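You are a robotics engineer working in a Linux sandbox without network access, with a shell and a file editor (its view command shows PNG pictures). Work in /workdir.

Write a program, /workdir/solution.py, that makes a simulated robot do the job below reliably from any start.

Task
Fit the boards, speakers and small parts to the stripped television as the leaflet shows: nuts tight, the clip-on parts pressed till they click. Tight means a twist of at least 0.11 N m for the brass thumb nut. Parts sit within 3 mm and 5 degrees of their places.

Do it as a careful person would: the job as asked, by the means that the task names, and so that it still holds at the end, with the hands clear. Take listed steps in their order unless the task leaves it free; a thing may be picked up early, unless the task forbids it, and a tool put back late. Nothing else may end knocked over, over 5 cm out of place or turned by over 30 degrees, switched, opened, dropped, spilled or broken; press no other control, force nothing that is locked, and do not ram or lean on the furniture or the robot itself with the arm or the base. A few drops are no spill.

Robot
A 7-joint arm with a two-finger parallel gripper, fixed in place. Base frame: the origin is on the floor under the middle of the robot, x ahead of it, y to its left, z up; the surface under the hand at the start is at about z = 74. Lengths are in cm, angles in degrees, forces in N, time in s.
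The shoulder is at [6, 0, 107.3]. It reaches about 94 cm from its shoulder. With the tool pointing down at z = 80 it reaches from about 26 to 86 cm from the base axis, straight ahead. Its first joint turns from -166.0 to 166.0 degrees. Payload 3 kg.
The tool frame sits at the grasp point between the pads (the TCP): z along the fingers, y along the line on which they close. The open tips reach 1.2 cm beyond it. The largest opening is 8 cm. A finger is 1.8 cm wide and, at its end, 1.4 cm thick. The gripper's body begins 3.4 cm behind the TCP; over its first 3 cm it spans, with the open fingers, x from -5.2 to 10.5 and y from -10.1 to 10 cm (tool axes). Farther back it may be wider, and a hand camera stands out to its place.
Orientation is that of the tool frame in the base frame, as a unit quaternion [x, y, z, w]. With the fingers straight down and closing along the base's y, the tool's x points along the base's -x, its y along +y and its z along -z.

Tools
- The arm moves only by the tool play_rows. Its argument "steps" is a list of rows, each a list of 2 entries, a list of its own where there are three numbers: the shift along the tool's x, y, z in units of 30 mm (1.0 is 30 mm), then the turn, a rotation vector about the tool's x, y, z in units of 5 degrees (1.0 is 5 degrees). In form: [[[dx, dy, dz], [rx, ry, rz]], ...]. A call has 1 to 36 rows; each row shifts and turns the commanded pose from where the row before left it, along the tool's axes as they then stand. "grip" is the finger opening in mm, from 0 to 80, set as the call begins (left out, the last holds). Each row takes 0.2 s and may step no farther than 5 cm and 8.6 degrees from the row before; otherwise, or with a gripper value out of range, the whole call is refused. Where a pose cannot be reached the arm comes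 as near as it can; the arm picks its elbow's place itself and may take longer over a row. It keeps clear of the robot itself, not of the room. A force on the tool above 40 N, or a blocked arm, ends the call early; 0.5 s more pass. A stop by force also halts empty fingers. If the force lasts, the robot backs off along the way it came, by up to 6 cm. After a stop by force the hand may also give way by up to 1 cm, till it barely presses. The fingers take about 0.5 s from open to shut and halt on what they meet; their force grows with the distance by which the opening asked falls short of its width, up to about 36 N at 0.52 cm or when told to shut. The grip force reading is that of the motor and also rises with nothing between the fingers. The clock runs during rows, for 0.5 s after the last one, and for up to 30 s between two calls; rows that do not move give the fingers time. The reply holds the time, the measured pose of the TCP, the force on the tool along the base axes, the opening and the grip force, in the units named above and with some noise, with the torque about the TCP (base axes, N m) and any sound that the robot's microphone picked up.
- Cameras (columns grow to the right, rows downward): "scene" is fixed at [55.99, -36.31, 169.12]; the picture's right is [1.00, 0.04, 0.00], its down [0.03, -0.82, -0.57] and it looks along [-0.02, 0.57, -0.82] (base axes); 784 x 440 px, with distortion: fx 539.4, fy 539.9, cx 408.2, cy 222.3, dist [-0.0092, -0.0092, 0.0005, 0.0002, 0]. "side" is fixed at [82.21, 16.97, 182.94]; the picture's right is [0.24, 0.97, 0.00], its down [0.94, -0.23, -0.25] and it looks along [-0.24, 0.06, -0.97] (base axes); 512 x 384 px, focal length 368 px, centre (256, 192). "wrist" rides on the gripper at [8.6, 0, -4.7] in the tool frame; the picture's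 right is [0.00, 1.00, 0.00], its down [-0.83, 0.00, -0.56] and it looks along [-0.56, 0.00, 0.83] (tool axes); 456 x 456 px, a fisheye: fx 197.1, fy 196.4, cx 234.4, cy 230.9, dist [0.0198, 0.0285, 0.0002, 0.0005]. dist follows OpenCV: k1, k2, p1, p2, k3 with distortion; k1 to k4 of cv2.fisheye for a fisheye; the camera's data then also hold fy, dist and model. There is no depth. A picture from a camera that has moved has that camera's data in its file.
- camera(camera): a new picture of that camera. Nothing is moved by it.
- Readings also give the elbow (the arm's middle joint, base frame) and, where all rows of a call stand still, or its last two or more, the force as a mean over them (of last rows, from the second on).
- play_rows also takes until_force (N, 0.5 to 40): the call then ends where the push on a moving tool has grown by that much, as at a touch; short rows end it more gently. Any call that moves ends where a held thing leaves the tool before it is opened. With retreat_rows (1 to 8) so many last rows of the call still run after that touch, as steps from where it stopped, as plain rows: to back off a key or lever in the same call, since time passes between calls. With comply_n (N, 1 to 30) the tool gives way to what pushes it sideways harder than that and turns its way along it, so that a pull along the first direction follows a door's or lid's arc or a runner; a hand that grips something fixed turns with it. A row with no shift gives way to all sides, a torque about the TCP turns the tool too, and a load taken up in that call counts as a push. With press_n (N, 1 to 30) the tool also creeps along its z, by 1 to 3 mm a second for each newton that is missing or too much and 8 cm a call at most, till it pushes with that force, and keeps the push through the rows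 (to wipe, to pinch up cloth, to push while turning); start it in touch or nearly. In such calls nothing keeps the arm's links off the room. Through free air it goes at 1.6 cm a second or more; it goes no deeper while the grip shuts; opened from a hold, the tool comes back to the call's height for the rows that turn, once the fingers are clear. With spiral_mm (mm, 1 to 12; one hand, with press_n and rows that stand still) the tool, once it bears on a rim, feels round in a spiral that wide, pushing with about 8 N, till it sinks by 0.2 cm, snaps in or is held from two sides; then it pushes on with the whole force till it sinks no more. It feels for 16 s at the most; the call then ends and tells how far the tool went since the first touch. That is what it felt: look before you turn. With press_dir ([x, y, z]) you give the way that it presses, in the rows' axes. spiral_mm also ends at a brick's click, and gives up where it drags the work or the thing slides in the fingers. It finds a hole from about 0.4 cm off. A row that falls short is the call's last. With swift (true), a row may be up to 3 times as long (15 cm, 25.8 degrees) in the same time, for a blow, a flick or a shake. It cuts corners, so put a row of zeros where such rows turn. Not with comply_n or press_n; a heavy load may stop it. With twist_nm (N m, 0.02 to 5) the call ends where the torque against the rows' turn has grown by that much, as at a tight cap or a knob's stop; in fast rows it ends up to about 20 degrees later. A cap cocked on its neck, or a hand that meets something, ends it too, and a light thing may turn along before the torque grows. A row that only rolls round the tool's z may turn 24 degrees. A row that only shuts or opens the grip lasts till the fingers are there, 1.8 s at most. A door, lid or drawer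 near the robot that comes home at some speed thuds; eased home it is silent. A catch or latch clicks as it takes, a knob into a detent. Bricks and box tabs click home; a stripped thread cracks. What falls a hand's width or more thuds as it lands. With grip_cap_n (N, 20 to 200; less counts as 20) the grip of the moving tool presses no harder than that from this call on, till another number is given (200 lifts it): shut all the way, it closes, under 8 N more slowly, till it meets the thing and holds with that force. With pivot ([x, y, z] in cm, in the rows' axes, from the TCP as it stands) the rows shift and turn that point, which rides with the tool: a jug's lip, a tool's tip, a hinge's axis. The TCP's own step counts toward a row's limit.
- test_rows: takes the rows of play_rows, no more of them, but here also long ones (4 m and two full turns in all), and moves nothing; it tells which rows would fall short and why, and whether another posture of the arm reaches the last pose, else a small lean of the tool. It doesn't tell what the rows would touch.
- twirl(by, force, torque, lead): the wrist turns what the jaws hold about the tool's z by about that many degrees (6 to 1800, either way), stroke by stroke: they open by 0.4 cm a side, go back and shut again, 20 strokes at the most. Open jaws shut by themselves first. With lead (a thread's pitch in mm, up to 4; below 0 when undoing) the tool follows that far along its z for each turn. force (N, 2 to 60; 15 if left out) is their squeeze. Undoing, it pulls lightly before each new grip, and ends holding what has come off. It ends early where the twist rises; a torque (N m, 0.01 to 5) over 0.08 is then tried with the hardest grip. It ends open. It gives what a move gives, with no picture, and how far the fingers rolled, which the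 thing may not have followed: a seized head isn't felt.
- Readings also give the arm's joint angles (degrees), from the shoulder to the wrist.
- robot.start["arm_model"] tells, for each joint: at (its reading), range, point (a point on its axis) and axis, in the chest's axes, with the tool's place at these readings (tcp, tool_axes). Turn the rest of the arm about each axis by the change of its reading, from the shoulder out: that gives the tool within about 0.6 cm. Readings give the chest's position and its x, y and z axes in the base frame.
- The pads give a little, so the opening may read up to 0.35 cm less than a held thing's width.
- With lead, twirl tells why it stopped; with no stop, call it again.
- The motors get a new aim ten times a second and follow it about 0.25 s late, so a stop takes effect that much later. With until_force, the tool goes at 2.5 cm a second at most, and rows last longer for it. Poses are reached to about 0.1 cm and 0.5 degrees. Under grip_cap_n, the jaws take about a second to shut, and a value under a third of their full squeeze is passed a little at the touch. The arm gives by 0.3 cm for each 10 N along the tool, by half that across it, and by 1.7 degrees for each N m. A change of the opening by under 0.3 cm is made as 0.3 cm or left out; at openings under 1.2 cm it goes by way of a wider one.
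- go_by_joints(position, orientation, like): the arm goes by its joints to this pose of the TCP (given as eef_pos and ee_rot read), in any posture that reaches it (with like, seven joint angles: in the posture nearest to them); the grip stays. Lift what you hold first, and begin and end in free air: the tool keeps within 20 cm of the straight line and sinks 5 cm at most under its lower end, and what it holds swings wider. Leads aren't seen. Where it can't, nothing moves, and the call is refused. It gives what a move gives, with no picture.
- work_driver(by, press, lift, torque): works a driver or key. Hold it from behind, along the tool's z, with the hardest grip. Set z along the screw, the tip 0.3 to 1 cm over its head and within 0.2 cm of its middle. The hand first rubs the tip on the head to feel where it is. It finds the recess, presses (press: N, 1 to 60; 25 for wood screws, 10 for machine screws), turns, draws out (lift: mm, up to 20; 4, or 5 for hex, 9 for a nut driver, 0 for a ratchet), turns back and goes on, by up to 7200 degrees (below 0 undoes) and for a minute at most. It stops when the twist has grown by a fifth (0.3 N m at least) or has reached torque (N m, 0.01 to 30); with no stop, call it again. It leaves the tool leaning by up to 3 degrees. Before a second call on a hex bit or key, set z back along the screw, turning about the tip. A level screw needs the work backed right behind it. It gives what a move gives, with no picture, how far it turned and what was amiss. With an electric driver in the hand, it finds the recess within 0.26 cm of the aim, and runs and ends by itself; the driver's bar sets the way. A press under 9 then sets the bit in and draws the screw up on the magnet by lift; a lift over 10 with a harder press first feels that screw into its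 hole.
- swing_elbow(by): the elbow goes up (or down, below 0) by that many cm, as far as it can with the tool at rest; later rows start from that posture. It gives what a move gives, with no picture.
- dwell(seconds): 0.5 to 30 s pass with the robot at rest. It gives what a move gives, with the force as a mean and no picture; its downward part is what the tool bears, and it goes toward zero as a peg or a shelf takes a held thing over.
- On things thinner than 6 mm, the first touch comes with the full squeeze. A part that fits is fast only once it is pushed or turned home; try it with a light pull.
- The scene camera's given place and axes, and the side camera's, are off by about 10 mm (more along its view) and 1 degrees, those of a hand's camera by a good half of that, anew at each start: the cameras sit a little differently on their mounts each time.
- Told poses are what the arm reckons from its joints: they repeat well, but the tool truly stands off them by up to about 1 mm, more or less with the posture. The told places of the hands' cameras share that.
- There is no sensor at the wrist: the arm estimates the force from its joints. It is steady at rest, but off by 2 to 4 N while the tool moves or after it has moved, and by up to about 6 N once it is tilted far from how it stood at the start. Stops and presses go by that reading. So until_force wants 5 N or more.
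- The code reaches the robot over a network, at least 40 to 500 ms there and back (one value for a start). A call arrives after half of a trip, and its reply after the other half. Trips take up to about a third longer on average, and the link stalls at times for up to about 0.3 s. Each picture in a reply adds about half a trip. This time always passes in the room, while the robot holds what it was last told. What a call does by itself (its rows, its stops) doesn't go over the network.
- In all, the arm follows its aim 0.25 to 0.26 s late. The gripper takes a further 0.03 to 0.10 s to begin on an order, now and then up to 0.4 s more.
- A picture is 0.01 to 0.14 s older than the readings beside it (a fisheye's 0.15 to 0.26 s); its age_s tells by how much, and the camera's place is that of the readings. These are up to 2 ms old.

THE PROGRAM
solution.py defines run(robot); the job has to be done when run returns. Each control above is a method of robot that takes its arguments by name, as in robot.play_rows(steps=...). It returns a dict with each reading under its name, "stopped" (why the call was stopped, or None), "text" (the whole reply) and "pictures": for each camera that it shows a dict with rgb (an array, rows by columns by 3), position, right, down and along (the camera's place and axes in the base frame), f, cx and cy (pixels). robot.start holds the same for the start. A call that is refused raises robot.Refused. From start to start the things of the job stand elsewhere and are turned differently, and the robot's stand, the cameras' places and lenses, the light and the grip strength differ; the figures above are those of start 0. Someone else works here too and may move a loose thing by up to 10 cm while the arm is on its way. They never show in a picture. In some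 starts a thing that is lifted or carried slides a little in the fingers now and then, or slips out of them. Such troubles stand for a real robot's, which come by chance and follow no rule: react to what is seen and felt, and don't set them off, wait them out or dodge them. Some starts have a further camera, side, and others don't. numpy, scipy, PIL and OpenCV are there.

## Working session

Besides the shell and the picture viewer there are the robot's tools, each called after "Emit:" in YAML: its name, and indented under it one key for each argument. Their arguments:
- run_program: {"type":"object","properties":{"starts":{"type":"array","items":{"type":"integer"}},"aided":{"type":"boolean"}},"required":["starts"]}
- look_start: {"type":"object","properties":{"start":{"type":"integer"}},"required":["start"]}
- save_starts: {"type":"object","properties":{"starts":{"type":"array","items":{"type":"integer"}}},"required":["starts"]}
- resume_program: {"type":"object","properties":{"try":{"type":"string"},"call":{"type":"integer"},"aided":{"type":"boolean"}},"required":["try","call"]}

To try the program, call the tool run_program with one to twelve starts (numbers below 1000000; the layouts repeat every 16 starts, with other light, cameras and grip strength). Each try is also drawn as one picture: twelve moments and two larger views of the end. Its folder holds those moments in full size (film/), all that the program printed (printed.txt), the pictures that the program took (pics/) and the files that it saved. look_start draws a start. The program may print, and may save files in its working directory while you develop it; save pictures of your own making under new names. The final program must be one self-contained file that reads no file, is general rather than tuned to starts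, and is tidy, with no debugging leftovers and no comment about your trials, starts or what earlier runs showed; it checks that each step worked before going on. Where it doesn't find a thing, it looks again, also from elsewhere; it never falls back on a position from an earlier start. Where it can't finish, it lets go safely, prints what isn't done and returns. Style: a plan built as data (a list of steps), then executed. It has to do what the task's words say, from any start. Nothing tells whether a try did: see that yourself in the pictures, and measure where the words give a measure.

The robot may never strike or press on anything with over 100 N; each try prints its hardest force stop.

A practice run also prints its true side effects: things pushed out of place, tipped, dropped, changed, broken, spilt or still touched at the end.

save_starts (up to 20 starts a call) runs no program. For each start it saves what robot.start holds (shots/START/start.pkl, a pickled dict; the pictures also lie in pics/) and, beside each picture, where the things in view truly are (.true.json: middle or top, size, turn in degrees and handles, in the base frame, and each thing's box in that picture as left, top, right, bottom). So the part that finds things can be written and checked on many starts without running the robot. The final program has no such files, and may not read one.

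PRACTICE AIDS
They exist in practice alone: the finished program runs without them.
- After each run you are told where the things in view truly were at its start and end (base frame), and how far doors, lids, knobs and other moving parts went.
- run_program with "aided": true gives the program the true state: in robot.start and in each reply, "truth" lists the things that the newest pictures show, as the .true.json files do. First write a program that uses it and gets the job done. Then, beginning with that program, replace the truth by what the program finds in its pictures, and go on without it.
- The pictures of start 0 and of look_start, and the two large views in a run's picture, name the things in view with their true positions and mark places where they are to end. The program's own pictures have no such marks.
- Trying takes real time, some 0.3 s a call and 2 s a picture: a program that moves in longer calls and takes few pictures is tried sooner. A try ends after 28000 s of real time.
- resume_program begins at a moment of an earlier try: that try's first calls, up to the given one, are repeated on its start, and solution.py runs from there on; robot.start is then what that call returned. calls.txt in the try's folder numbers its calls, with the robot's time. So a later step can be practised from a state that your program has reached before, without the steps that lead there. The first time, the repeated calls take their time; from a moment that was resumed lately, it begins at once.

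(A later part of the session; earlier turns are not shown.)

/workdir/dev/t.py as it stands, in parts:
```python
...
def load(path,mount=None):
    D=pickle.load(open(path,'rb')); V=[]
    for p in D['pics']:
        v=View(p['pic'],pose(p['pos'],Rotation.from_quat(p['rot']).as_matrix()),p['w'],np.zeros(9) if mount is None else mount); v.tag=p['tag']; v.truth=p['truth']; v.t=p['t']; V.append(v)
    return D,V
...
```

```bash
cd /workdir; cat dev/m3_find.py dev/m3b_search.py dev/m3c_parts.py dev/m4_world.py
```

```text
def spot_chassis(views):
    """Rough pose of the chassis, as a grey rectangle with green mat on three sides, and a score."""
    step, reach = 1.0, 120
    grid = plane_grid(pose(Z * 76.8), -reach, reach, -reach, reach, step)
    green, grey, seen = np.zeros((3, *grid.shape[:2]), np.float32)
    for view in views:
        pixels = view.project(grid)
        usable = (np.linalg.norm(pixels - view.c, axis=-1) < 215) & (pixels[..., 1] < 295)
        r, g, b = np.moveaxis(np.log(sample(view.rgb, pixels) + 6.0), -1, 0)
        green += usable * (g - np.maximum(r, b) > 0.07)
        grey += usable * (g - np.maximum(r, b) < 0.05) * (abs(b - r) < 0.22)
        seen += usable
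    contrast = (green - grey) / np.maximum(seen, 1)
    best = (-1, None)
    for yaw in range(0, 360, 3):
        u, v, _ = np.moveaxis(plane_grid(pose(axes=turn(Z, -yaw)), -32, 33, -32, 33, step), -1, 0)
        inside = (abs(u) < 20.6) & (abs(v) < 12.2) & ~((abs(u) < 14) & (abs(v) < 6))
        around = (abs(u) < 26) & (v > -18) & (v < 11) & ((abs(u) > 21.2) | (v < -12.8))
        kernel = around / around.sum() - inside / inside.sum()
        score = cv2.filter2D(contrast, -1, kernel.astype(np.float32), borderType=cv2.BORDER_CONSTANT)
        at = np.unravel_index(score.argmax(), score.shape)
        if score[at] > best[0]:
            best = (float(score[at]), pose(grid[at], turn(Z, yaw)))
    return best
# ---------------------------------------------------------------- finding parts by their colours

def sphere_points(count):
    z = 1 - (2 * np.arange(count) + 1) / count
    around = np.arange(count) * math.pi * (3 - math.sqrt(5))
    return np.stack([np.sqrt(1 - z * z) * np.cos(around), np.sqrt(1 - z * z) * np.sin(around), z], 1)


SIDES = sphere_points(260).astype(np.float32)
RIM = len(STUFFS)   # marks a point just outside a part's outline


class Aspects:
    """A solid as it shows from every side: sample points within its outline and, each fourth, just outside."""

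    def __init__(self, solid, count=600, size=64):
        chance = np.random.default_rng(0)
        rim = min(0.2 + 0.04 * solid.radius, 0.4)
        steps = np.linspace(-1, 1, size) * (solid.radius + rim)
        cell, tables = steps[1] - steps[0], []
        for side in SIDES:
            right = unit(np.cross(side, (0.3, 0.5, 0.8)))
            grid = steps[:, None, None] * right + steps[None, :, None] * np.cross(side, right)
            grid = grid.reshape(-1, 3) + chance.uniform(-cell / 2, cell / 2, (size * size, 3))
            eye = side * (14 + solid.radius)
            rays = unit(grid - eye)
            depth, stuff, normal = solid.cast(eye + solid.centre, rays)
            away, nearest = distance_transform_edt((stuff < 0).reshape(size, size), return_indices=True)
            depth, away = depth.reshape(size, size)[tuple(nearest)].ravel(), away.ravel() * cell
            inside, outside = np.flatnonzero(stuff >= 0), np.flatnonzero((stuff < 0) & (away < rim + cell / 2))
            picks = np.resize(chance.permutation(inside), count)
            picks[3::4] = np.resize(chance.permutation(outside), count // 4)
            areas = np.where(stuff[picks] < 0, 4 * 0.6, 4 / 3) * len(inside) * cell * cell
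            tables.append((eye + rays[picks] * depth[picks, None], normal[picks], areas, stuff[picks]))
        self.points, self.normals, self.areas, stuff = (np.array(column, np.float32) for column in zip(*tables))
        self.stuff = np.where(stuff < 0, RIM, stuff).astype(int)
        self.main = np.bincount(self.stuff[self.stuff < RIM]).argmax()


def draw(view, scene):
    """Depth, stuff and whether the surface faces aside, for each pixel of a view of the hand and a scene."""
    pixels = np.stack(np.meshgrid(*[np.arange(0.5, len(view.rgb), 2)] * 2), -1)
    depth = np.where(in_picture(view, pixels), np.inf, 0).astype(np.float32).ravel()
    stuff, flank = np.full(len(depth), UNKNOWN), np.ones(len(depth), bool)
    rays = view.rays(pixels.reshape(-1, 2))
    for solid, T in [(hand_in_view(view.opening), view.tool)] + scene:
        key = solid.mid.tobytes(), T.tobytes()
        if key not in view.drawn:
            away, made_of, normal, _ = cast_scene([(solid, T)], view.eye, rays)
            met = np.flatnonzero(made_of >= 0)
            view.drawn[key] = met, away[met], made_of[met], normal[met, 2] < 0.5
        met, away, made_of, aside = view.drawn[key]
        first = away < depth[met]
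        depth[met[first]], stuff[met[first]], flank[met[first]] = away[first], made_of[first], aside[first]
    return [a.reshape(pixels.shape[:2]).repeat(2, 0).repeat(2, 1) for a in (depth, stuff, flank)]


class Evidence:
    """How much better each stuff of a kind explains each pixel of a view than the known scene does."""

    def __init__(self, view, scene, kind):
        self.view, self.aspects = view, kind.aspects
        self.depth, stuff, flank = depth, _, _ = draw(view, scene)
        colours = log_colour(cv2.GaussianBlur(view.rgb, (0, 0), 0.6))
        plain = (stuff <= STUFFS.index("table")) & ~flank & (self.depth > 0)
        cast = np.median(colours[plain] - log_colour(COLOURS)[stuff[plain]], axis=0) if plain.sum() > 500 else 0
        shade = shades(colours - cast)
        known = np.maximum(looks_like(shade, stuff, flank), np.where(stuff >= STUFFS.index("paper"), 4.5, 1))
        window = 4.2 * kind.solid.radius * view.f[0] / np.quantile(depth[np.isfinite(depth) & (depth > 8)], 0.15)
        if window < 200:
            around = shades(log_colour(cv2.medianBlur(view.rgb, int(window) | 1)) - cast)
            known = np.maximum(known, likeness(shade, around, 0.2, 0.05))
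        self.gain = np.zeros((RIM + 1, 2, *stuff.shape), np.float32)
        for own, aside in itertools.product(set(kind.solid.stuff) - {UNKNOWN}, (0, 1)):
            self.gain[own, aside] = np.clip((looks_like(shade, own, aside) - known) / 5, -0.7, 1)
        self.gain[RIM] = -np.maximum(self.gain[self.aspects.main].max(0), 0)
        self.colours = colours - cast

    def weigh(self, axes, centres, count):
        """For each pose: the pixels that it explains, and the pixels that it covers."""
        view, aspects = self.view, self.aspects
        axes, towards, camera = (a.astype(np.float32) for a in (axes, view.eye - centres, view.T[:3, :3]))
        side = ((towards[:, None] @ axes)[:, 0] @ SIDES.T).argmax(1)
        q = aspects.points[side, :count] @ (axes.transpose(0, 2, 1) @ camera) - (towards @ camera)[:, None]
        x, y = (np.clip(a + 0.5, 0, len(self.depth) - 1).astype(int) for a in view.pixel(q))
        stuff, flank = aspects.stuff[side, :count], (aspects.normals[side, :count] @ axes[:, 2, :, None])[..., 0] < 0.5
        weight = aspects.areas[side, :count] * (np.sqrt((q * q).sum(-1)) < self.depth[y, x] + 0.8)
        weight = weight * np.where(np.append(MIRRORS, False)[stuff] & flank, 0.2, 1)
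        scale = view.f[0] ** 2 / (towards * towards).sum(1) / count
        return (weight * self.gain[stuff, flank * 1, y, x]).sum(1) * scale, (weight * (stuff < RIM)).sum(1) * scale


def climb(evidence, axes, centres, radius, play, keep, rounds=7):
    """Improve a crowd of poses by trial and error; gives the best, with what each explains and covers."""
    chance = np.random.default_rng(1)
    first_axes, first_centres = axes, centres

    def weigh(axes, centres, origin, count):
        explained, covered = np.sum([e.weigh(axes, centres, count) for e in evidence], 0)
        tilt = 1 - (axes[:, 2] * first_axes[origin, 2]).sum(1)
        lift = (centres[:, 2] - first_centres[origin, 2]) ** 2
        return explained - covered * (0.6 * tilt + 0.04 * lift), covered

    origin = np.arange(len(axes))
    for stage in range(rounds):
        count, share = min(60 + 80 * stage, 600), 0.62 ** stage
        merit, covered = weigh(axes, centres, origin, count)
        best = np.argsort(-merit)[:max(keep, int(len(merit) * 0.55))] if stage else np.arange(len(merit))
        axes, centres, origin, merit, covered = (a[best] for a in (axes, centres, origin, merit, covered))
        for _ in range(8 + stage):
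            free = chance.random((len(axes), 6)) < 0.5
            move = chance.normal(size=free.shape) * free * share
            shift = move[:, :3] * (play, play, min(play, 0.35))
            spin = Rotation.from_rotvec(move[:, 3:] * (0.2, 0.2, 0.22) * min(1, 4 / radius) ** 0.5).as_matrix()
            tried, covers = weigh(spin @ axes, centres + shift, origin, count)
            better = tried > merit
            axes = np.where(better[:, None, None], spin @ axes, axes)
            centres = centres + shift * better[:, None]
            merit, covered = np.where(better, tried, merit), np.where(better, covers, covered)
    best = np.argsort(-merit)
    return axes[best], centres[best], merit[best], covered[best]
# ---------------------------------------------------------------- the parts

UPRIGHT, FLIPPED, ON_END = np.eye(3), turn(X, 180), turn(Y, 90)
ON_FRONT, ON_BACK = turn(X, 90), turn(X, -90)


class Kind:
    """A sort of part, in a frame under its middle that stands as the chassis's does once it is fitted.

    `rests` are the ways it can lie; it looks the same after each 1/`folds` of a turn (0: any turn).
    """

    def __init__(self, name, pieces, rests, folds):
        self.name, self.solid, self.rests, self.folds = name, Solid(pieces), rests, folds

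    def aspects(self):
        return Aspects(self.solid)

    def skin(self):
        """Points all over its surface."""
        inner = self.aspects.stuff[:, :3] < RIM
        return self.aspects.points[:, :3][inner] + self.solid.centre


def dot(stuff, x, y, diameter, z):
    return post(stuff, x, y, diameter, (z - 0.02, z + 0.004))


def holes(places, z, diameter=0.4):
    return [dot("hole", x, y, diameter, z) for x, y in places]


SPACER = Kind("nylon spacer", [post("white", 0, 0, 1.2, (0, 1.2)), post("hole", 0, 0, 0.42, (-0.004, 1.204))],
              [UPRIGHT, ON_FRONT], 0)
NUT = Kind("thumb nut", [post("brass", 0, 0, 1.6, (0.45, 1.4)), post("brass", 0, 0, 0.95, (0, 0.45)),
                         post("hole", 0, 0, 0.42, (-0.004, 1.404))], [UPRIGHT, ON_FRONT, FLIPPED], 0)
MAIN_BOARD = Kind(
    "main board",
    [block("green", 0, 0, 14, 10, (0, 0.16)), block("charcoal", -0.8, 0.8, 1.92, 1.92, (0.16, 0.28)),
     block("metal", 3.8, 0, 2.2, 2.56, (0.16, 1.1)), post("unknown", 3.8, 0, 0.88, (1.1, 1.9)),
     block("charcoal", 0, -3, 4.58, 1.24, (0.16, 1.1))]
    + [post("unknown", x, -3, 0.77, (1.1, 1.85)) for x in (-1.5, 0, 1.5)]
    + [block("metal", 6.4, 2 * s, 1.17, 1.47, (0.16, 0.68)) for s in BOTH]
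    + [post("white", -0.8 + 1.7 * s, 0.8, 0.25, (0.16, 0.9)) for s in BOTH]
    + holes(corners(0, 0, 6, 4), 0.16), [UPRIGHT], 1)
SUPPLY_BOARD = Kind(
    "supply board",
    [block("tan", 0, 0, 11.2, 8.8, (0, 0.16)), block("charcoal", 0, 0, 3.2, 1.4, (0.16, 2.5)),
     block("yellow", 0, 0, 2.06, 2.65, (0.55, 2.23)), post("charcoal", -3.27, 0.8, 1.66, (0.16, 2.42)),
     dot("metal", -3.27, 0.8, 1.4, 2.42), block("yellow", -2.76, -2.2, 1.7, 0.72, (0.16, 1.38)),
     block("unknown", 0, 3.37, 4.23, 0.7, (0.16, 1.5))]
    + [post("unknown", x, y, 0.7, (0.16, 1.36)) for x, y in ((3.4, 1.37), (3.4, -0.22), (2.2, -2.8))]
    + holes(corners(0, 0, 4.8, 3.6), 0.16), [UPRIGHT], 1)
TIMING_BOARD = Kind(
    "timing board",
    [block("blue", 0, 0, 5.6, 3.4, (0, 0.16)), block("white", 0, 0.6, 2.96, 0.9, (0.16, 1.06)),
     block("grey", 0, 0.6, 2.55, 0.22, (1.04, 1.064)), block("charcoal", 0, -0.8, 1, 0.8, (0.16, 0.24))]
    + holes([(-2.2, 0), (2.2, 0)], 0.16, 0.36), [UPRIGHT], 1)
SHIELD = Kind("tin shield", [block("metal", 0, 0, 6.94, 4.76, (0, 2))]
              + holes(itertools.product(np.linspace(-2.4, 2.4, 7), np.linspace(-1.2, 1.2, 4)), 2, 0.24), [UPRIGHT], 2)
HEAT_SINK = Kind("heat sink", [block("black", 0, 0, 4.2, 2.58, (0, 0.2)), block("black", 0, 0, 2.38, 2.58, (0.2, 1.6))],
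                 [UPRIGHT, ON_FRONT, FLIPPED], 2)
SPEAKER = Kind(
    "speaker",
    [box("charcoal", (-4.68, 4.68), (-1.08, -0.95), (0, 2.4)), box("charcoal", (-2.95, 2.95), (-0.95, 0.98), (0, 2.4)),
     boss("metal", 0, 1.2, 2, (0.98, 1.32))]
    + [post("charcoal", x, 0, 1.55, (0, 1.4)) for x in (-4, 4)] + [dot("grey", x, 0, 1.12, 1.4) for x in (-4, 4)]
    + holes([(-4, 0), (4, 0)], 1.404, 0.45), [UPRIGHT, ON_FRONT, ON_BACK, FLIPPED], 1)
INLET = Kind("mains inlet", [block("white", 0, 0, 2.74, 1.74, (0.02, 2.18))] + holes([(-0.45, 0), (0.45, 0)], 2.18, 0.95),
             [UPRIGHT, ON_FRONT, ON_END, FLIPPED], 2)
SADDLE = Kind("cable saddle", [block("yellow", 0, 0, 2.18, 1.16, (0, 0.7)), block("yellow", 0, 0, 2.18, 0.8, (1.7, 1.9))]
              + [block("yellow", 0.99 * s, 0, 0.2, 0.8, (0.7, 1.7)) for s in BOTH],
              [UPRIGHT, ON_FRONT, ON_END, FLIPPED], 2)
KEY_BLOCK = Kind("key block", [block("red", 0, 0, 4.12, 1.52, (0, 1.8))]
                 + [post("white", 0.7 * k, 0, 0.43, (1.8, 1.9)) for k in range(-2, 3)],
                 [UPRIGHT, ON_FRONT, ON_END, FLIPPED], 2)
SOCKET_PLATE = Kind("socket plate", [block("charcoal", 0, 0, 0.4, 10.92, (0, 3.4))], [UPRIGHT, ON_END], 2)
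LEAFLET = Kind("leaflet", [block("paper", 0, 0, 41.8, 30.6, (-0.2, 0))], [turn(X, 60.3)], 1)
# ---------------------------------------------------------------- what is where

class Part:
    """One part: its kind, its pose as last seen, and whether it has been fitted."""

    def __init__(self, kind, T=None):
        self.kind, self.T, self.fitted = kind, T, False

    @property
    def centre(self):
        return apply(self.T, self.kind.solid.centre)


class Sighting:
    """A pose that would explain some pictures: how many pixels it explains, and what share of its own."""

    def __init__(self, kind, axes, centre, merit, covered):
        self.T = pose(centre - axes @ kind.solid.centre, axes)
        self.centre, self.merit, self.share = centre, merit, merit / max(covered, 30)


class World:
    def __init__(self, frame):
        self.frame = frame
        self.fixed = [(BENCH, frame), (CHASSIS, frame)]
        self.parts = []

    def find_leaflet(self, views):
        """Add the leaflet, which leans somewhere behind the chassis, to the fixed things."""
        evidence = [Evidence(view, self.fixed, LEAFLET) for view in views]
        trials = np.array(list(itertools.product(np.arange(-12, 12.1, 1.5), np.arange(21, 32.0), range(-18, 19, 3))))
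        axes = np.array([self.frame[:3, :3] @ turn(Z, yaw) @ LEAFLET.rests[0] for yaw in trials[:, 2]])
        centres = apply(self.frame, trials * (1, 1, 0) + 11.4 * Z)
        best = sum(e.weigh(axes, centres, 300)[0] for e in evidence).argmax()
        self.fixed.append((LEAFLET.solid, pose(centres[best], axes[best])))

    def scene(self, *without):
        return self.fixed + [(p.kind.solid, p.T) for p in self.parts if p.T is not None and p not in without]

    def floor(self, points):
        """Height of whatever would bear a part at each point."""
        bearers = self.fixed[:2] + [(p.kind.solid, p.T) for p in self.parts if p.fitted and p.kind.solid.radius > 4]
        heights = [solid.top(apply(inverse(T), points)) + T[2, 3] for solid, T in bearers]
        return np.maximum(np.max(heights, 0), self.frame[2, 3] + TABLE_TOP)

    def lay(self, kind, spot):
        """Every way in which a kind could lie at a spot, as axes and centres."""
        yaws = np.arange(0, 360, 20)
        axes = np.array([self.frame[:3, :3] @ turn(Z, yaw) @ rest for rest in kind.rests
                         for yaw in (yaws if kind.folds or abs(rest[2, 2]) < 0.5 else [0] * 4)])
        points = spot + (kind.skin[::3] - kind.solid.centre) @ axes.transpose(0, 2, 1)
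        rise = np.quantile(self.floor(points) - points[..., 2], 0.98, axis=1)
        return axes, spot + rise[:, None] * Z

    def likely_spots(self, kind, evidence, count, near=None, reach=0):
        """Places on the bench where the views show a patch of the kind's main colour and about its size."""
        step, solid = 0.4, kind.solid
        grid = plane_grid(self.frame, -56, 60, -25, 22, step)
        grid[..., 2] = self.floor(grid) + min(solid.high[2] * 0.8, 1.5)
        total, weight = np.zeros((2, *grid.shape[:2]), np.float32)
        for e in evidence:
            pixels, away = e.view.project(grid), np.linalg.norm(grid - e.view.eye, axis=-1)
            seen = (away < sample(e.depth, pixels) + 0.8) * (25 / away) ** 5
            total += seen * sample(np.maximum(e.gain[kind.aspects.main].max(0), 0), pixels)
            weight += seen
        colour = total / (weight + 0.02)
        inner, outer = (cv2.GaussianBlur(colour, (0, 0), size * solid.radius / step) for size in (0.35, 1.0))
        score, spots = inner - outer, []
        for leaflet, T in self.fixed[2:]:
            local = apply(inverse(T), grid)
            score[(abs(local[..., 0]) < leaflet.high[0] + 1.5) & (local[..., 2] < 1)] = 0
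        if near is not None:
            score[np.linalg.norm((grid - near)[..., :2], axis=-1) > reach] = 0
        while len(spots) < count and score.max() > 0.02:
            spots.append(grid[np.unravel_index(score.argmax(), score.shape)])
            score[np.linalg.norm((grid - spots[-1])[..., :2], axis=-1) < 0.5 + 0.7 * solid.radius] = 0
        return spots

    def sightings(self, kind, evidence, spot, play=None):
        """The poses near a spot that best explain the views, best first."""
        solid = kind.solid
        useful = [e for e in evidence if np.linalg.norm(e.view.project(spot) - e.view.c) < 226]
        useful = sorted(useful, key=lambda e: np.linalg.norm(e.view.eye - spot))[:4] or evidence
        found = climb(useful, *self.lay(kind, spot), solid.radius, play or 0.3 * solid.radius, 10)
        return [Sighting(kind, *row) for row in zip(*found)]

    def search(self, kind, views, count, without=(), near=None, reach=0):
        """The best sightings of a kind, at different places."""
        scene = self.scene(*without)
        evidence = [Evidence(view, scene, kind) for view in views]
        spots = self.likely_spots(kind, evidence, count + 6, near, reach)
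        found = []
        for seen in sorted((self.sightings(kind, evidence, spot)[0] for spot in spots), key=lambda s: -s.share):
            if all(np.linalg.norm(seen.centre - other.centre) > 0.8 * kind.solid.radius for other in found):
                found.append(seen)
        return found
```

```bash
cd /workdir; cat dev/t.py dev/x_rec.py dev/e5.py dev/e7.py dev/c_find.py
```

```text
import sys,glob,pickle,time
src=''.join(open(f).read() for f in sorted(glob.glob('/workdir/dev/m[0-9]*_*.py')))
exec(compile(src,'/workdir/v/all.py','exec')); open('/workdir/v/all.py','w').write(src)
from PIL import Image
np.set_printoptions(precision=3,suppress=True,linewidth=170)
def gam(I,g=.6): return (255*(np.clip(I,0,255)/255.)**g).astype(np.uint8)
def grid(I,n,fn='/workdir/v/a.png'):
    I=list(I)
    while len(I)%n: I.append(np.zeros_like(I[0]))
    Image.fromarray(np.vstack([np.hstack(I[i:i+n]) for i in range(0,len(I),n)])).save(fn)
def load(path,mount=None):
    D=pickle.load(open(path,'rb')); V=[]
    for p in D['pics']:
        v=View(p['pic'],pose(p['pos'],Rotation.from_quat(p['rot']).as_matrix()),p['w'],np.zeros(9) if mount is None else mount); v.tag=p['tag']; v.truth=p['truth']; v.t=p['t']; V.append(v)
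    return D,V
def survey(s): return load(f'/workdir/runs/00{7 if s<8 else 8}_start{s}/log.pkl')
def truths(V):
    return list({(t['name'],tuple(t['centre'])):t for v in V for t in v.truth or []}.values())
def ortho(v,T,x0,x1,y0,y1,step):
    return cv2.remap(v.rgb,v.project(plane_grid(T,x0,x1,y0,y1,step)).astype(np.float32),None,cv2.INTER_CUBIC)[::-1].copy()
def load_old(path,mount=np.zeros(9)):
    V=[]
    for l in pickle.load(open(path,'rb')):
        v=View(l['pic'],pose(l['p'],l['R']),l['w'],mount); v.tag=l['tag']; V.append(v)
    return V
def rule(img,x0,y1,step,every=1):
    "draws a cm grid on an ortho picture"
    img=img.copy(); h,w=img.shape[:2]; ov=img.copy()
    for x in np.arange(math.ceil(x0),x0+w*step,every):
        c=int(round((x-x0)/step)); ov[:,c:c+1]=(0,255,255); cv2.putText(img,f'{x:g}',(c+2,12),0,.42,(255,255,0),1)
    for y in np.arange(math.floor(y1),y1-h*step,-every):
        r=int(round((y1-y)/step))-1; ov[r:r+1]=(0,255,255); cv2.putText(img,f'{y:g}',(2,r-2),0,.42,(255,255,0),1)
    return cv2.addWeighted(img,.8,ov,.2,0)
def crop(v,P,half,n=300):
    z=unit(P-v.eye); x=np.cross(z,Z); x=unit(x) if np.linalg.norm(x)>.25 else unit(-v.T[:3,0]-z*(-v.T[:3,0]@z)); y=np.cross(z,x)
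    g=np.linspace(-half,half,n); Q=P+g[None,:,None]*x+g[:,None,None]*y
    img=gam(cv2.remap(v.rgb,v.project(Q).astype(np.float32),None,cv2.INTER_CUBIC)); d=np.linalg.norm(P-v.eye)
    def to(W):
        r=W-v.eye; k=d/(r@z); return np.stack([(r@x)*k,(r@y)*k],-1)/half*(n-1)/2+(n-1)/2
    return img,to
def overlay(v,solid,T,P=None,half=None,n=300,others=(),col=(255,0,255)):
    P=apply(T,(solid.low+solid.high)/2) if P is None else P
    half=half or np.linalg.norm(solid.high-solid.low)/2*1.05
    img,to=crop(v,P,half,n); m=Marks(v,solid,T,list(others),2,spacing=1.5)
    for q in to(apply(T,m.points)): cv2.circle(img,(int(q[0]*16),int(q[1]*16)),9,col,-1,cv2.LINE_AA,4)
    return img
def fit_dims(solid,items,reach=2.0,tol=.5,sig=.15):
    "items: (view,T,others). refits the ends of each piece"
    n=len(solid.pieces); H=np.zeros((n,6,6)); Ms=[]
    for v,T,o in items:
        m=Marks(v,solid,T,o,reach)
        if not len(m.points): continue
        W=apply(T,m.points); G=np.stack([((v.project(W+.001*T[:3,a])-v.project(W))*m.across).sum(1)/.001 for a in range(3)],1)
        t=(m.points-solid.mid[m.piece])/solid.half[m.piece]
        Ms.append((m.piece,np.hstack([G,G*t]),m.errors(T),m.weight))
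    pc,J,e,w=(np.concatenate(a) for a in zip(*Ms)); out=[]
    for k,p in enumerate(solid.pieces):
        s=pc==k; B=np.eye(6)
        if p[2]>=0:
            a,b=[i+3 for i in range(3) if i!=p[2]]; B[b,a]=1; B=np.delete(B,b,1)
        Jk=J[s]@B; x=np.zeros(B.shape[1])
        for _ in range(8):
            r=e[s]+Jk@x; ww=w[s]/(1+(r/tol)**2)**2
            x=x-np.linalg.solve(Jk.T@(Jk*ww[:,None])+np.eye(len(x))/sig**2,Jk.T@(ww*r)+x/sig**2)
        x=B@x; mid=solid.mid[k]+x[:3]; half=np.maximum(solid.half[k]+x[3:],.005)
        out.append((p[0],np.array([mid-half,mid+half]),p[2]))
    return Solid(out)
def dump(solid):
    for k,p in enumerate(solid.pieces):
        m,h=solid.mid[k],solid.half[k]
        print(f"{k:2d} {p[0]:8s}{'BOX' if p[2]<0 else 'cyl'} c({m[0]:.2f},{m[1]:.2f}) s({2*h[0]:.2f},{2*h[1]:.2f}) z({m[2]-h[2]:.2f},{m[2]+h[2]:.2f})")
def calib_dev(V,solid,T,mount,reaches=(10,6,3,2),intr=1):
    sp=np.array([.6,.6,.6,.012,.012,.012,.004*intr+1e-6,1.5*intr+1e-4,1.5*intr+1e-4, 2,2,.5,.002,.002,.05]); x=np.r_[mount,np.zeros(6)]
    for reach in reaches:
        for v in V: v.correct(x[:9])
        M=[Marks(v,solid,T@twist(x[9:]),[],reach,spacing=3) for v in V]
        def err(x):
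            for v in V: v.correct(x[:9])
            Tx=T@twist(x[9:]); return np.concatenate([m.errors(Tx) for m in M])
        w=np.concatenate([m.weight for m in M]); x,cov=adjust(err,w,x,sp,reach/3)
    e=err(x); return x[:9],T@twist(x[9:]),np.median(abs(e[w>.5]))
def joint_fit(make,P,sets,reach,tol,sig=.15,msig=None,psig=None,spacing=2.5,verbose=False):
    """make(P)->Solid; P dict of shape numbers; sets: dicts V,T,mount[,x0,others,z]. One linearisation."""
    names=list(P); S=make(P); n=len(names)
    dS=[]
    for k in names:
        S2=make({**P,k:P[k]+.01}); dS.append(np.hstack([S2.mid-S.mid,S2.half-S.half])/.01)
    dS=np.array(dS).reshape(n,len(S.mid),6)
    msig=np.array([.6,.6,.6,.012,.012,.012,.004,1.5,1.5]) if msig is None else np.array(msig)
    psig=np.array([2,2,.5,.002,.002,.05]) if psig is None else np.array(psig)
    N=n+15*len(sets); Js=[];es=[];ws=[]
    for i,q in enumerate(sets):
        T=q['T']
        for v in q['V']:
            v.correct(q['mount']); m=Marks(v,S,T,q.get('others',[]),reach,spacing)
            if not len(m.points): continue
            W=apply(T,m.points); p0=v.project(W); e=m.errors(T)
            G=np.stack([((v.project(W+.001*T[:3,a])-p0)*m.across).sum(1)/.001 for a in range(3)],1)
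            t=(m.points-S.mid[m.piece])/S.half[m.piece]
            J=np.zeros((len(e),n+15)); J[:,:n]=np.einsum('ik,nik->in',np.hstack([G,G*t]),dS[:,m.piece])
            J[:,n:n+3]=G; J[:,n+3:n+6]=np.cross(m.points,G)
            for a in range(9):
                d=np.eye(9)[a]*1e-4; v.correct(q['mount']+d); J[:,n+6+a]=(m.errors(T)-e)/1e-4
            v.correct(q['mount']); Js.append((i,J,e,m.weight))
    sp=np.concatenate([[sig.get(k,sig['*']) if isinstance(sig,dict) else sig for k in names]]+[np.r_[q.get('psig',psig),msig] for q in sets])
    x0=np.concatenate([np.zeros(n)]+[np.r_[np.zeros(6),q['mount'] if msig[0]>.01 else np.zeros(9)] for q in sets]); x=np.zeros(N)
    for _ in range(7):
        H=np.diag(1/sp**2); g=(x+x0)/sp**2; R=[]
        for i,J,e,w in Js:
            ix=np.r_[:n,n+15*i:n+15*i+15]; r=e+J@x[ix]; ww=w/(1+(r/tol)**2)**2; R.append(r[w>.5])
            H[np.ix_(ix,ix)]+=J.T@(J*ww[:,None]); g[ix]+=J.T@(ww*r)
        x=x-np.linalg.solve(H,g)
    sd=np.sqrt(np.diag(np.linalg.inv(H)))
    for i,q in enumerate(sets):
        y=x[n+15*i:n+15*i+15]; q['T']=q['T']@twist(y[:6]); q['mount']=q['mount']+y[6:]
        for v in q['V']: v.correct(q['mount'])
    P={k:P[k]+x[j] for j,k in enumerate(names)}
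    if verbose: print('med',round(np.median(abs(np.concatenate(R))),3),' '.join(f'{k}={P[k]:.2f}'+('?' if sd[j]>.03 else '') for j,k in enumerate(names)))
    return P
def close0():
    P,Q=pickle.load(open('/workdir/v/tv2.pkl','rb')); return load_old('/workdir/runs/006_start0/log.pkl',Q[0][1]),Q[0][0]@pose((0,.26,0)),Q[0][1]
def seeing(V,P,n=4,rmax=205):
    return sorted([v for v in V if np.linalg.norm(v.project(P)-v.c)<rmax and v.project(P)[1]<330],key=lambda v:np.linalg.norm(v.eye-P))[:n]
def calibrated(s):
    TV,mount=pickle.load(open('/workdir/v/cal16.pkl','rb'))[s]; D,V=survey(s)
    for v in V: v.correct(mount)
    return TV,V
KN={'nylon spacer':SPACER,'brass thumb nut':NUT,'green main board':MAIN_BOARD,'blue timing board':TIMING_BOARD,'black heat sink':HEAT_SINK,'brown supply board':SUPPLY_BOARD,'tin shield':SHIELD,'small speaker':SPEAKER,'white mains inlet':INLET}
def kind_of(name): return KN.get(name) or (SADDLE if 'saddle' in name else KEY_BLOCK if 'key' in name else SOCKET_PLATE if 'plate' in name else None)
def colour_stats(items,fn=None):
    "items: (view,scene)"
    C={}
    for v,scene in items:
        e=Evidence(v,scene,SPACER); px=np.stack(np.meshgrid(np.arange(0,456,2),np.arange(0,456,2)),-1)
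        d,s,n,th=cast_scene([(hand_in_view(v.opening),v.tool)]+scene,v.eye,v.rays(px.reshape(-1,2)+0.)); s=s.reshape(228,228); th=th.reshape(228,228); up=n[:,2].reshape(228,228)>.6
        ok=(cv2.erode(s.astype(np.float32),np.ones((3,3)))==cv2.dilate(s.astype(np.float32),np.ones((3,3))))&in_picture(v,px)&(d.reshape(228,228)<32)&(th>0)
        for k in np.unique(s[ok]):
            for t in np.unique(th[ok&(s==k)]):
                nm=next((q.name for q in ALLK if q.solid is scene[t-1][0]),'static')
                for u in (0,1):
                    c=e.colours[::2,::2][ok&(s==k)&(up==u)&(th==t)]
                    if len(c): C.setdefault((STUFFS[k],nm,u),[]).append(c[np.random.permutation(len(c))[:300]])
    for k in sorted(C):
        c=np.concatenate(C[k])
        if len(c)<40: continue
        m=np.median(c,0); o=c-m; b=o.mean(1); h=np.sqrt(((o-b[:,None])**2).sum(1))
        print(f'{k[0]:9s}{k[1]:14s}{"up" if k[2] else "side":5s}',len(c),(np.exp(m)-10).round(0),'b 5/95 %.2f %.2f  h50 %.3f h90 %.3f'%(*np.percentile(b,[5,95]),*np.percentile(h,[50,90])))
ALLK=[MAIN_BOARD,SUPPLY_BOARD,TIMING_BOARD,SHIELD,SPEAKER,SOCKET_PLATE,HEAT_SINK,KEY_BLOCK,INLET,SADDLE,NUT,SPACER]
COUNT={SPEAKER:2,SADDLE:2,NUT:4,SPACER:4}
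import pickle, time
class Recorder:
    "development only: keeps pictures and truth"
    def __init__(s,robot):
        s.r=robot; s.start=robot.start; s.Refused=robot.Refused; s.pics=[]; s.truth={}; s.tag=''; s.last=robot.start; s.times={}
    def __getattr__(s,name):
        f=getattr(s.r,name)
        def call(**kw):
            t=time.time(); d=f(**kw); a=s.times.setdefault(name,[0,0]); a[0]+=1; a[1]+=time.time()-t
            if 'eef_pos' in d: s.last=d
            if name=='camera':
                p=dict(d['pictures'][kw['camera']]); p['rgb']=np.asarray(p['rgb'])
                s.pics.append(dict(tag=s.tag,pic=p,pos=s.last['eef_pos'],rot=s.last['ee_rot'],w=s.last['gripper_width'],t=s.last['t'],truth=d.get('truth')))
            return d
        return call
    def save(s,**kw):
        pickle.dump(dict(pics=s.pics,**kw),open('log.pkl','wb')); print({k:(v[0],round(v[1])) for k,v in s.times.items()})
def run(robot):
    t0=time.time()
    R=Recorder(robot); A=Arm(R)
    _,TV=spot_chassis([View(robot.start['pictures']['wrist'],A.tool,8,A.mount)])
    def over(u,v,h,yaw=0,tilt=(0,0,0),tag=''):
        ax=downward(-90+yaw); T=TV@pose(np.array([u,v,h-4.7])-8.6*ax[:,0],ax@Rotation.from_rotvec(tilt,degrees=True).as_matrix())
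        if not A.can(T): print(tag,'no reach'); return
        ok=A.go(T,step=8,degrees=15,swift=True,rest=6); R.tag=tag
        if not ok: print(tag,A.reply['stopped'],gap(A.tool,T))
        return A.look()
    v=over(0,-18,32,tag='top'); sc,TV=spot_chassis([v])
    for u in (-38,-19,0,19,38): over(u,-18,22,tag=f'sur{u}')
    over(0,-4,20,yaw=-80,tag='cal0')
    over(0,-12,20,tilt=(25,0,0),tag='cal1')
    over(0,-12,20,tilt=(-25,0,0),tag='cal2')
    over(0,-8,20,tilt=(0,25,0),tag='cal3')
    over(0,-4,20,yaw=80,tag='cal4')
    over(-11,-7,12,tag='cal5')
    over(11,-7,12,tag='cal6')
    T=TV@pose((9,-5.5,3),downward(-90))
    A.go(raised(T,3),T,grip=0,rest=6); R.tag='shut'; A.look()
    f0=A.force
    A.go(raised(T,-2.5),step=.12,until_force=6); print('touch',A.reply['stopped'],A.tool[:3,3],A.force-f0)
    A.read(R.dwell(seconds=1)); print(A.tool[:3,3],A.force-f0); z=A.tool[2,3]
    A.go(raised(T,5),grip=80)
    R.save(TV=TV,z=z); print(time.time()-t0)
def run(robot):
    R=Recorder(robot); A=Arm(R)
    TV=pose((58.25,34.41,76.42),turn(Z,-45)); P=apply(TV,(-58,-11,-2.42))
    A.go(pose(P+Z*22,TV[:3,:3]@downward(-90)),grip=28)
    def touch(tag,ax,h,yaw=-90):
        T=pose(P+Z*h,TV[:3,:3]@downward(yaw)@ax)
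        if not A.can(raised(T,3),T,raised(T,-h+1)): print(tag,'no reach'); return
        A.go(raised(T,3),T,rest=3); f0=A.force; m0=np.array(A.reply['moment'])
        A.go(raised(T,-h),step=.2,until_force=6); z=A.tool[2,3]-74; f=A.force-f0
        A.go(raised(A.aim,-.25),step=.1,rest=3); f=A.force-f0; m=np.array(A.reply['moment'])-m0
        arm=np.cross(f,m)/(f@f)*100
        print(tag,'h %.2f'%z,'f',f.round(1),'arm',(arm@T[:3,:3]).round(1),np.round(A.reply['joint angles']))
        A.go(raised(T,3))
    for th in (0,15,30,40,50,60,70,80): touch(f'xup{th}',turn(Y,th),3+th/12)
    for th in (15,22,28,35,42,50): touch(f'xdown{th}',turn(Y,-th),2+th/6)
    for th in (12,25,35,-25,-35): touch(f'side{th}',turn(X,th),2.5+abs(th)/7)
exec(open('/workdir/dev/t.py').read())
import os
from multiprocessing import Pool
for k in ALLK: k.aspects
def one(s):
    TV,V=calibrated(s); W=World(TV); tr=truths(V); t0=time.time(); lines=[]; W.find_leaflet(V[0:6]); L=inverse(TV)@W.fixed[2][1]; pass
    for kind in ALLK:
        n=COUNT.get(kind,1); F=W.search(kind,V[0:6],n); mine=[t for t in tr if kind_of(t['name']) is kind]; txt=''
        for f in F[:n]:
            W.parts.append(Part(kind,f.T)); txt+=f' {f.share*100:.0f}'
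            if mine:
                t=min(mine,key=lambda t:np.linalg.norm(f.centre-t['centre'])); e=f.centre-t['centre']; tilt=angle(f.T[:3,2],Z)
                dt=abs(tilt-t['tilt']); dt=min(dt,abs(180-tilt-t['tilt'])) if kind is SPACER else dt
                dy=(heading(f.T[:3,0])-t['yaw']+90*(kind is SOCKET_PLATE)); per=360/kind.folds if kind.folds else 1e-9; dy=(dy+per/2)%per-per/2
                if (np.linalg.norm(e)>.55 and (len(mine)==n or np.linalg.norm(e)<3)) or (np.linalg.norm(e)<3 and (dt>14 or abs(dy)>12)): txt+=f'[e{np.linalg.norm(e):.1f} t{tilt:.0f}/{t["tilt"]} y{dy:.0f}]' if np.linalg.norm(e)<3 else '[@%.0f,%.0f]'%tuple(apply(inverse(TV),f.centre)[:2])
        lines.append(f'{kind.name.split()[-1 if kind in(INLET,SPACER,NUT,SADDLE,SOCKET_PLATE,HEAT_SINK,SHIELD) else 0][:4]}{txt}'+(f'|{F[n].share*100:.0f}' if len(F)>n and F[n].share>F[n-1].share-.2 else ''))
    print(s,f'{time.time()-t0:.0f}s','; '.join(lines),flush=True)
    return [(p.kind.name,p.T) for p in W.parts]
if __name__=='__main__':
    ss=[int(a) for a in sys.argv[1:]] or range(16)
    with Pool(2) as p: R=p.map(one,ss,1)
    if len(ss)==16: pickle.dump(R,open('v/found16.pkl','wb'))
```

```bash
cd /workdir; ls shots; cat start0/pics/000_scene.json; python -c "
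import pickle
d=pickle.load(open('shots/0/start.pkl','rb'))
print(d.keys()); print(d['arm_model'])
"; cat shots/0/pics/*side.true.json | head -c 3000
```

```text
0
1
10
11
12
13
14
15
2
3
4
5
6
7
8
9
{"position": [55.99, -36.31, 169.12], "right": [0.9992, 0.0401, 0.0], "down": [0.0329, -0.8188, -0.5732], "along": [-0.023, 0.5727, -0.8194], "f": 539.4, "cx": 408.2, "cy": 222.3, "fy": 539.9, "dist": [-0.0092, -0.0092, 0.0005, 0.0002, 0], "model": "radial", "age_s": 0.092}dict_keys(['stopped', 'text', 't', 'eef_pos', 'ee_rot', 'contact_force', 'moment', 'gripper_width', 'finger_force', 'joint angles', 'elbow', 'chest position', 'chest axes', 'pictures', 'arm_model'])
{'at': [67.63, -7.66, 0.05, 132.2, 0.03, 55.39, 67.62], 'range': [[-164.0, 164.0], [-99.0, 99.0], [-164.0, 164.0], [6.0, 174.0], [-164.0, 164.0], [-33.0, 179.0], [-209.0, 119.0]], 'point': [[6.0, 0.0, 0.0], [6.0, 0.0, 0.0], [4.4, -3.89, 31.32], [7.5, 3.67, 32.42], [21.29, 37.26, 17.44], [21.29, 37.26, 17.44], [24.64, 45.41, 6.75]], 'axis': [[0.0, 0.0, 1.0], [-0.9248, 0.3805, 0.0], [-0.0507, -0.1232, 0.9911], [-0.9251, 0.3797, -0.0001], [0.3128, 0.762, -0.567], [-0.925, 0.38, 0.0003], [0.0002, 0.0012, -1.0]], 'slides': [False, False, False, False, False, False, False], 'tcp': [24.64, 45.42, -3.25], 'tool_axes': [[-1.0, -0.0009, -0.0002], [-0.0009, 1.0, 0.0012], [0.0002, 0.0012, -1.0]]}
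{"time_s": 0.0, "things": [{"name": "nylon spacer", "centre": [36.7, 24.8, 74.6], "size": [1.2, 1.2, 1.2], "yaw": 81.0, "tilt": 0, "foot_top_z": [74.0, 75.2]}, {"name": "nylon spacer", "centre": [33.1, 31.8, 75.4], "size": [1.2, 1.2, 1.2], "yaw": -127.0, "tilt": 0, "foot_top_z": [74.8, 76.0]}, {"name": "nylon spacer", "centre": [41.6, 22.8, 75.4], "size": [1.2, 1.2, 1.2], "yaw": -68.0, "tilt": 0, "foot_top_z": [74.8, 76.0]}, {"name": "nylon spacer", "centre": [32.1, 34.9, 75.4], "size": [1.2, 1.2, 1.2], "yaw": 172.0, "tilt": 0, "foot_top_z": [74.8, 76.0]}, {"name": "green main board", "centre": [85.7, 17.1, 76.8], "size": [14.0, 10.0, 2.0], "yaw": -87.0, "tilt": 0, "foot_top_z": [75.8, 77.8], "box": [234, 272, 292, 322]}, {"name": "blue timing board", "centre": [27.7, 60.2, 76.3], "size": [5.6, 3.4, 1.1], "yaw": -45.0, "tilt": 0, "foot_top_z": [75.8, 76.9], "box": [340, 74, 357, 92]}, {"name": "brass thumb nut", "centre": [37.1, 33.1, 75.5], "size": [1.6, 1.6, 1.4], "yaw": -71.0, "tilt": 0, "foot_top_z": [74.8, 76.2]}, {"name": "brass thumb nut", "centre": [46.8, 22.2, 75.5], "size": [1.6, 1.6, 1.4], "yaw": 22.0, "tilt": 0, "foot_top_z": [74.8, 76.2]}, {"name": "brass thumb nut", "centre": [51.2, 10.2, 74.7], "size": [1.6, 1.6, 1.4], "yaw": 68.0, "tilt": 0, "foot_top_z": [74.0, 75.4]}, {"name": "brass thumb nut", "centre": [51.6, 18.5, 75.5], "size": [1.6, 1.6, 1.4], "yaw": 4.0, "tilt": 0, "foot_top_z": [74.8, 76.2]}, {"name": "black heat sink", "centre": [84.3, -5.6, 75.3], "size": [4.2, 2.6, 1.6], "yaw": 11.0, "tilt": 13, "foot_top_z": [74.0, 76.5], "box": [177, 302, 191, 320]}, {"name": "brown supply board", "centre": [37.5, 67.2, 77.1], "size": [11.2, 8.8, 2.6], "yaw": -32.0, "tilt": 9, "foot_top_z": [74.8, 79.4], "box": [362, 87, 395, 124]}, {"name": "tin shield", "centre":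 [37.5, 51.0, 75.8], "size": [7.0, 4.8, 2.0], "yaw": 32.0, "tilt": 0, "foot_top_z": [74.8, 76.8], "box": [316, 103, 344, 130]}, {"name": "small speaker", "centre": [29.1, 48.1, 76.0], "size": [9.4, 2.6, 2.4], "yaw": -45.0, "tilt": 0, "foot_top_z": [74.8, 77.2], "box": [303, 80, 322, 108]}, {"name": "small speaker", "centre": [59.5, -0.8, 75.3], "size": [9.4, 2.6, 2.4], "yaw": 144.0, "tilt": 90, "foot_top_z": [74.0, 76.6], "box": [171, 206, 193, 239]}, {"name": "white mains inlet", "centre": [23.3, 57.8, 75.7], "size": [2.8, 1.8, 2.2], "yaw": 179.0, "tilt": 90, "foot_top_z": [74.8, 76.6], "box": [333, 67, 342, 78]}]}
```

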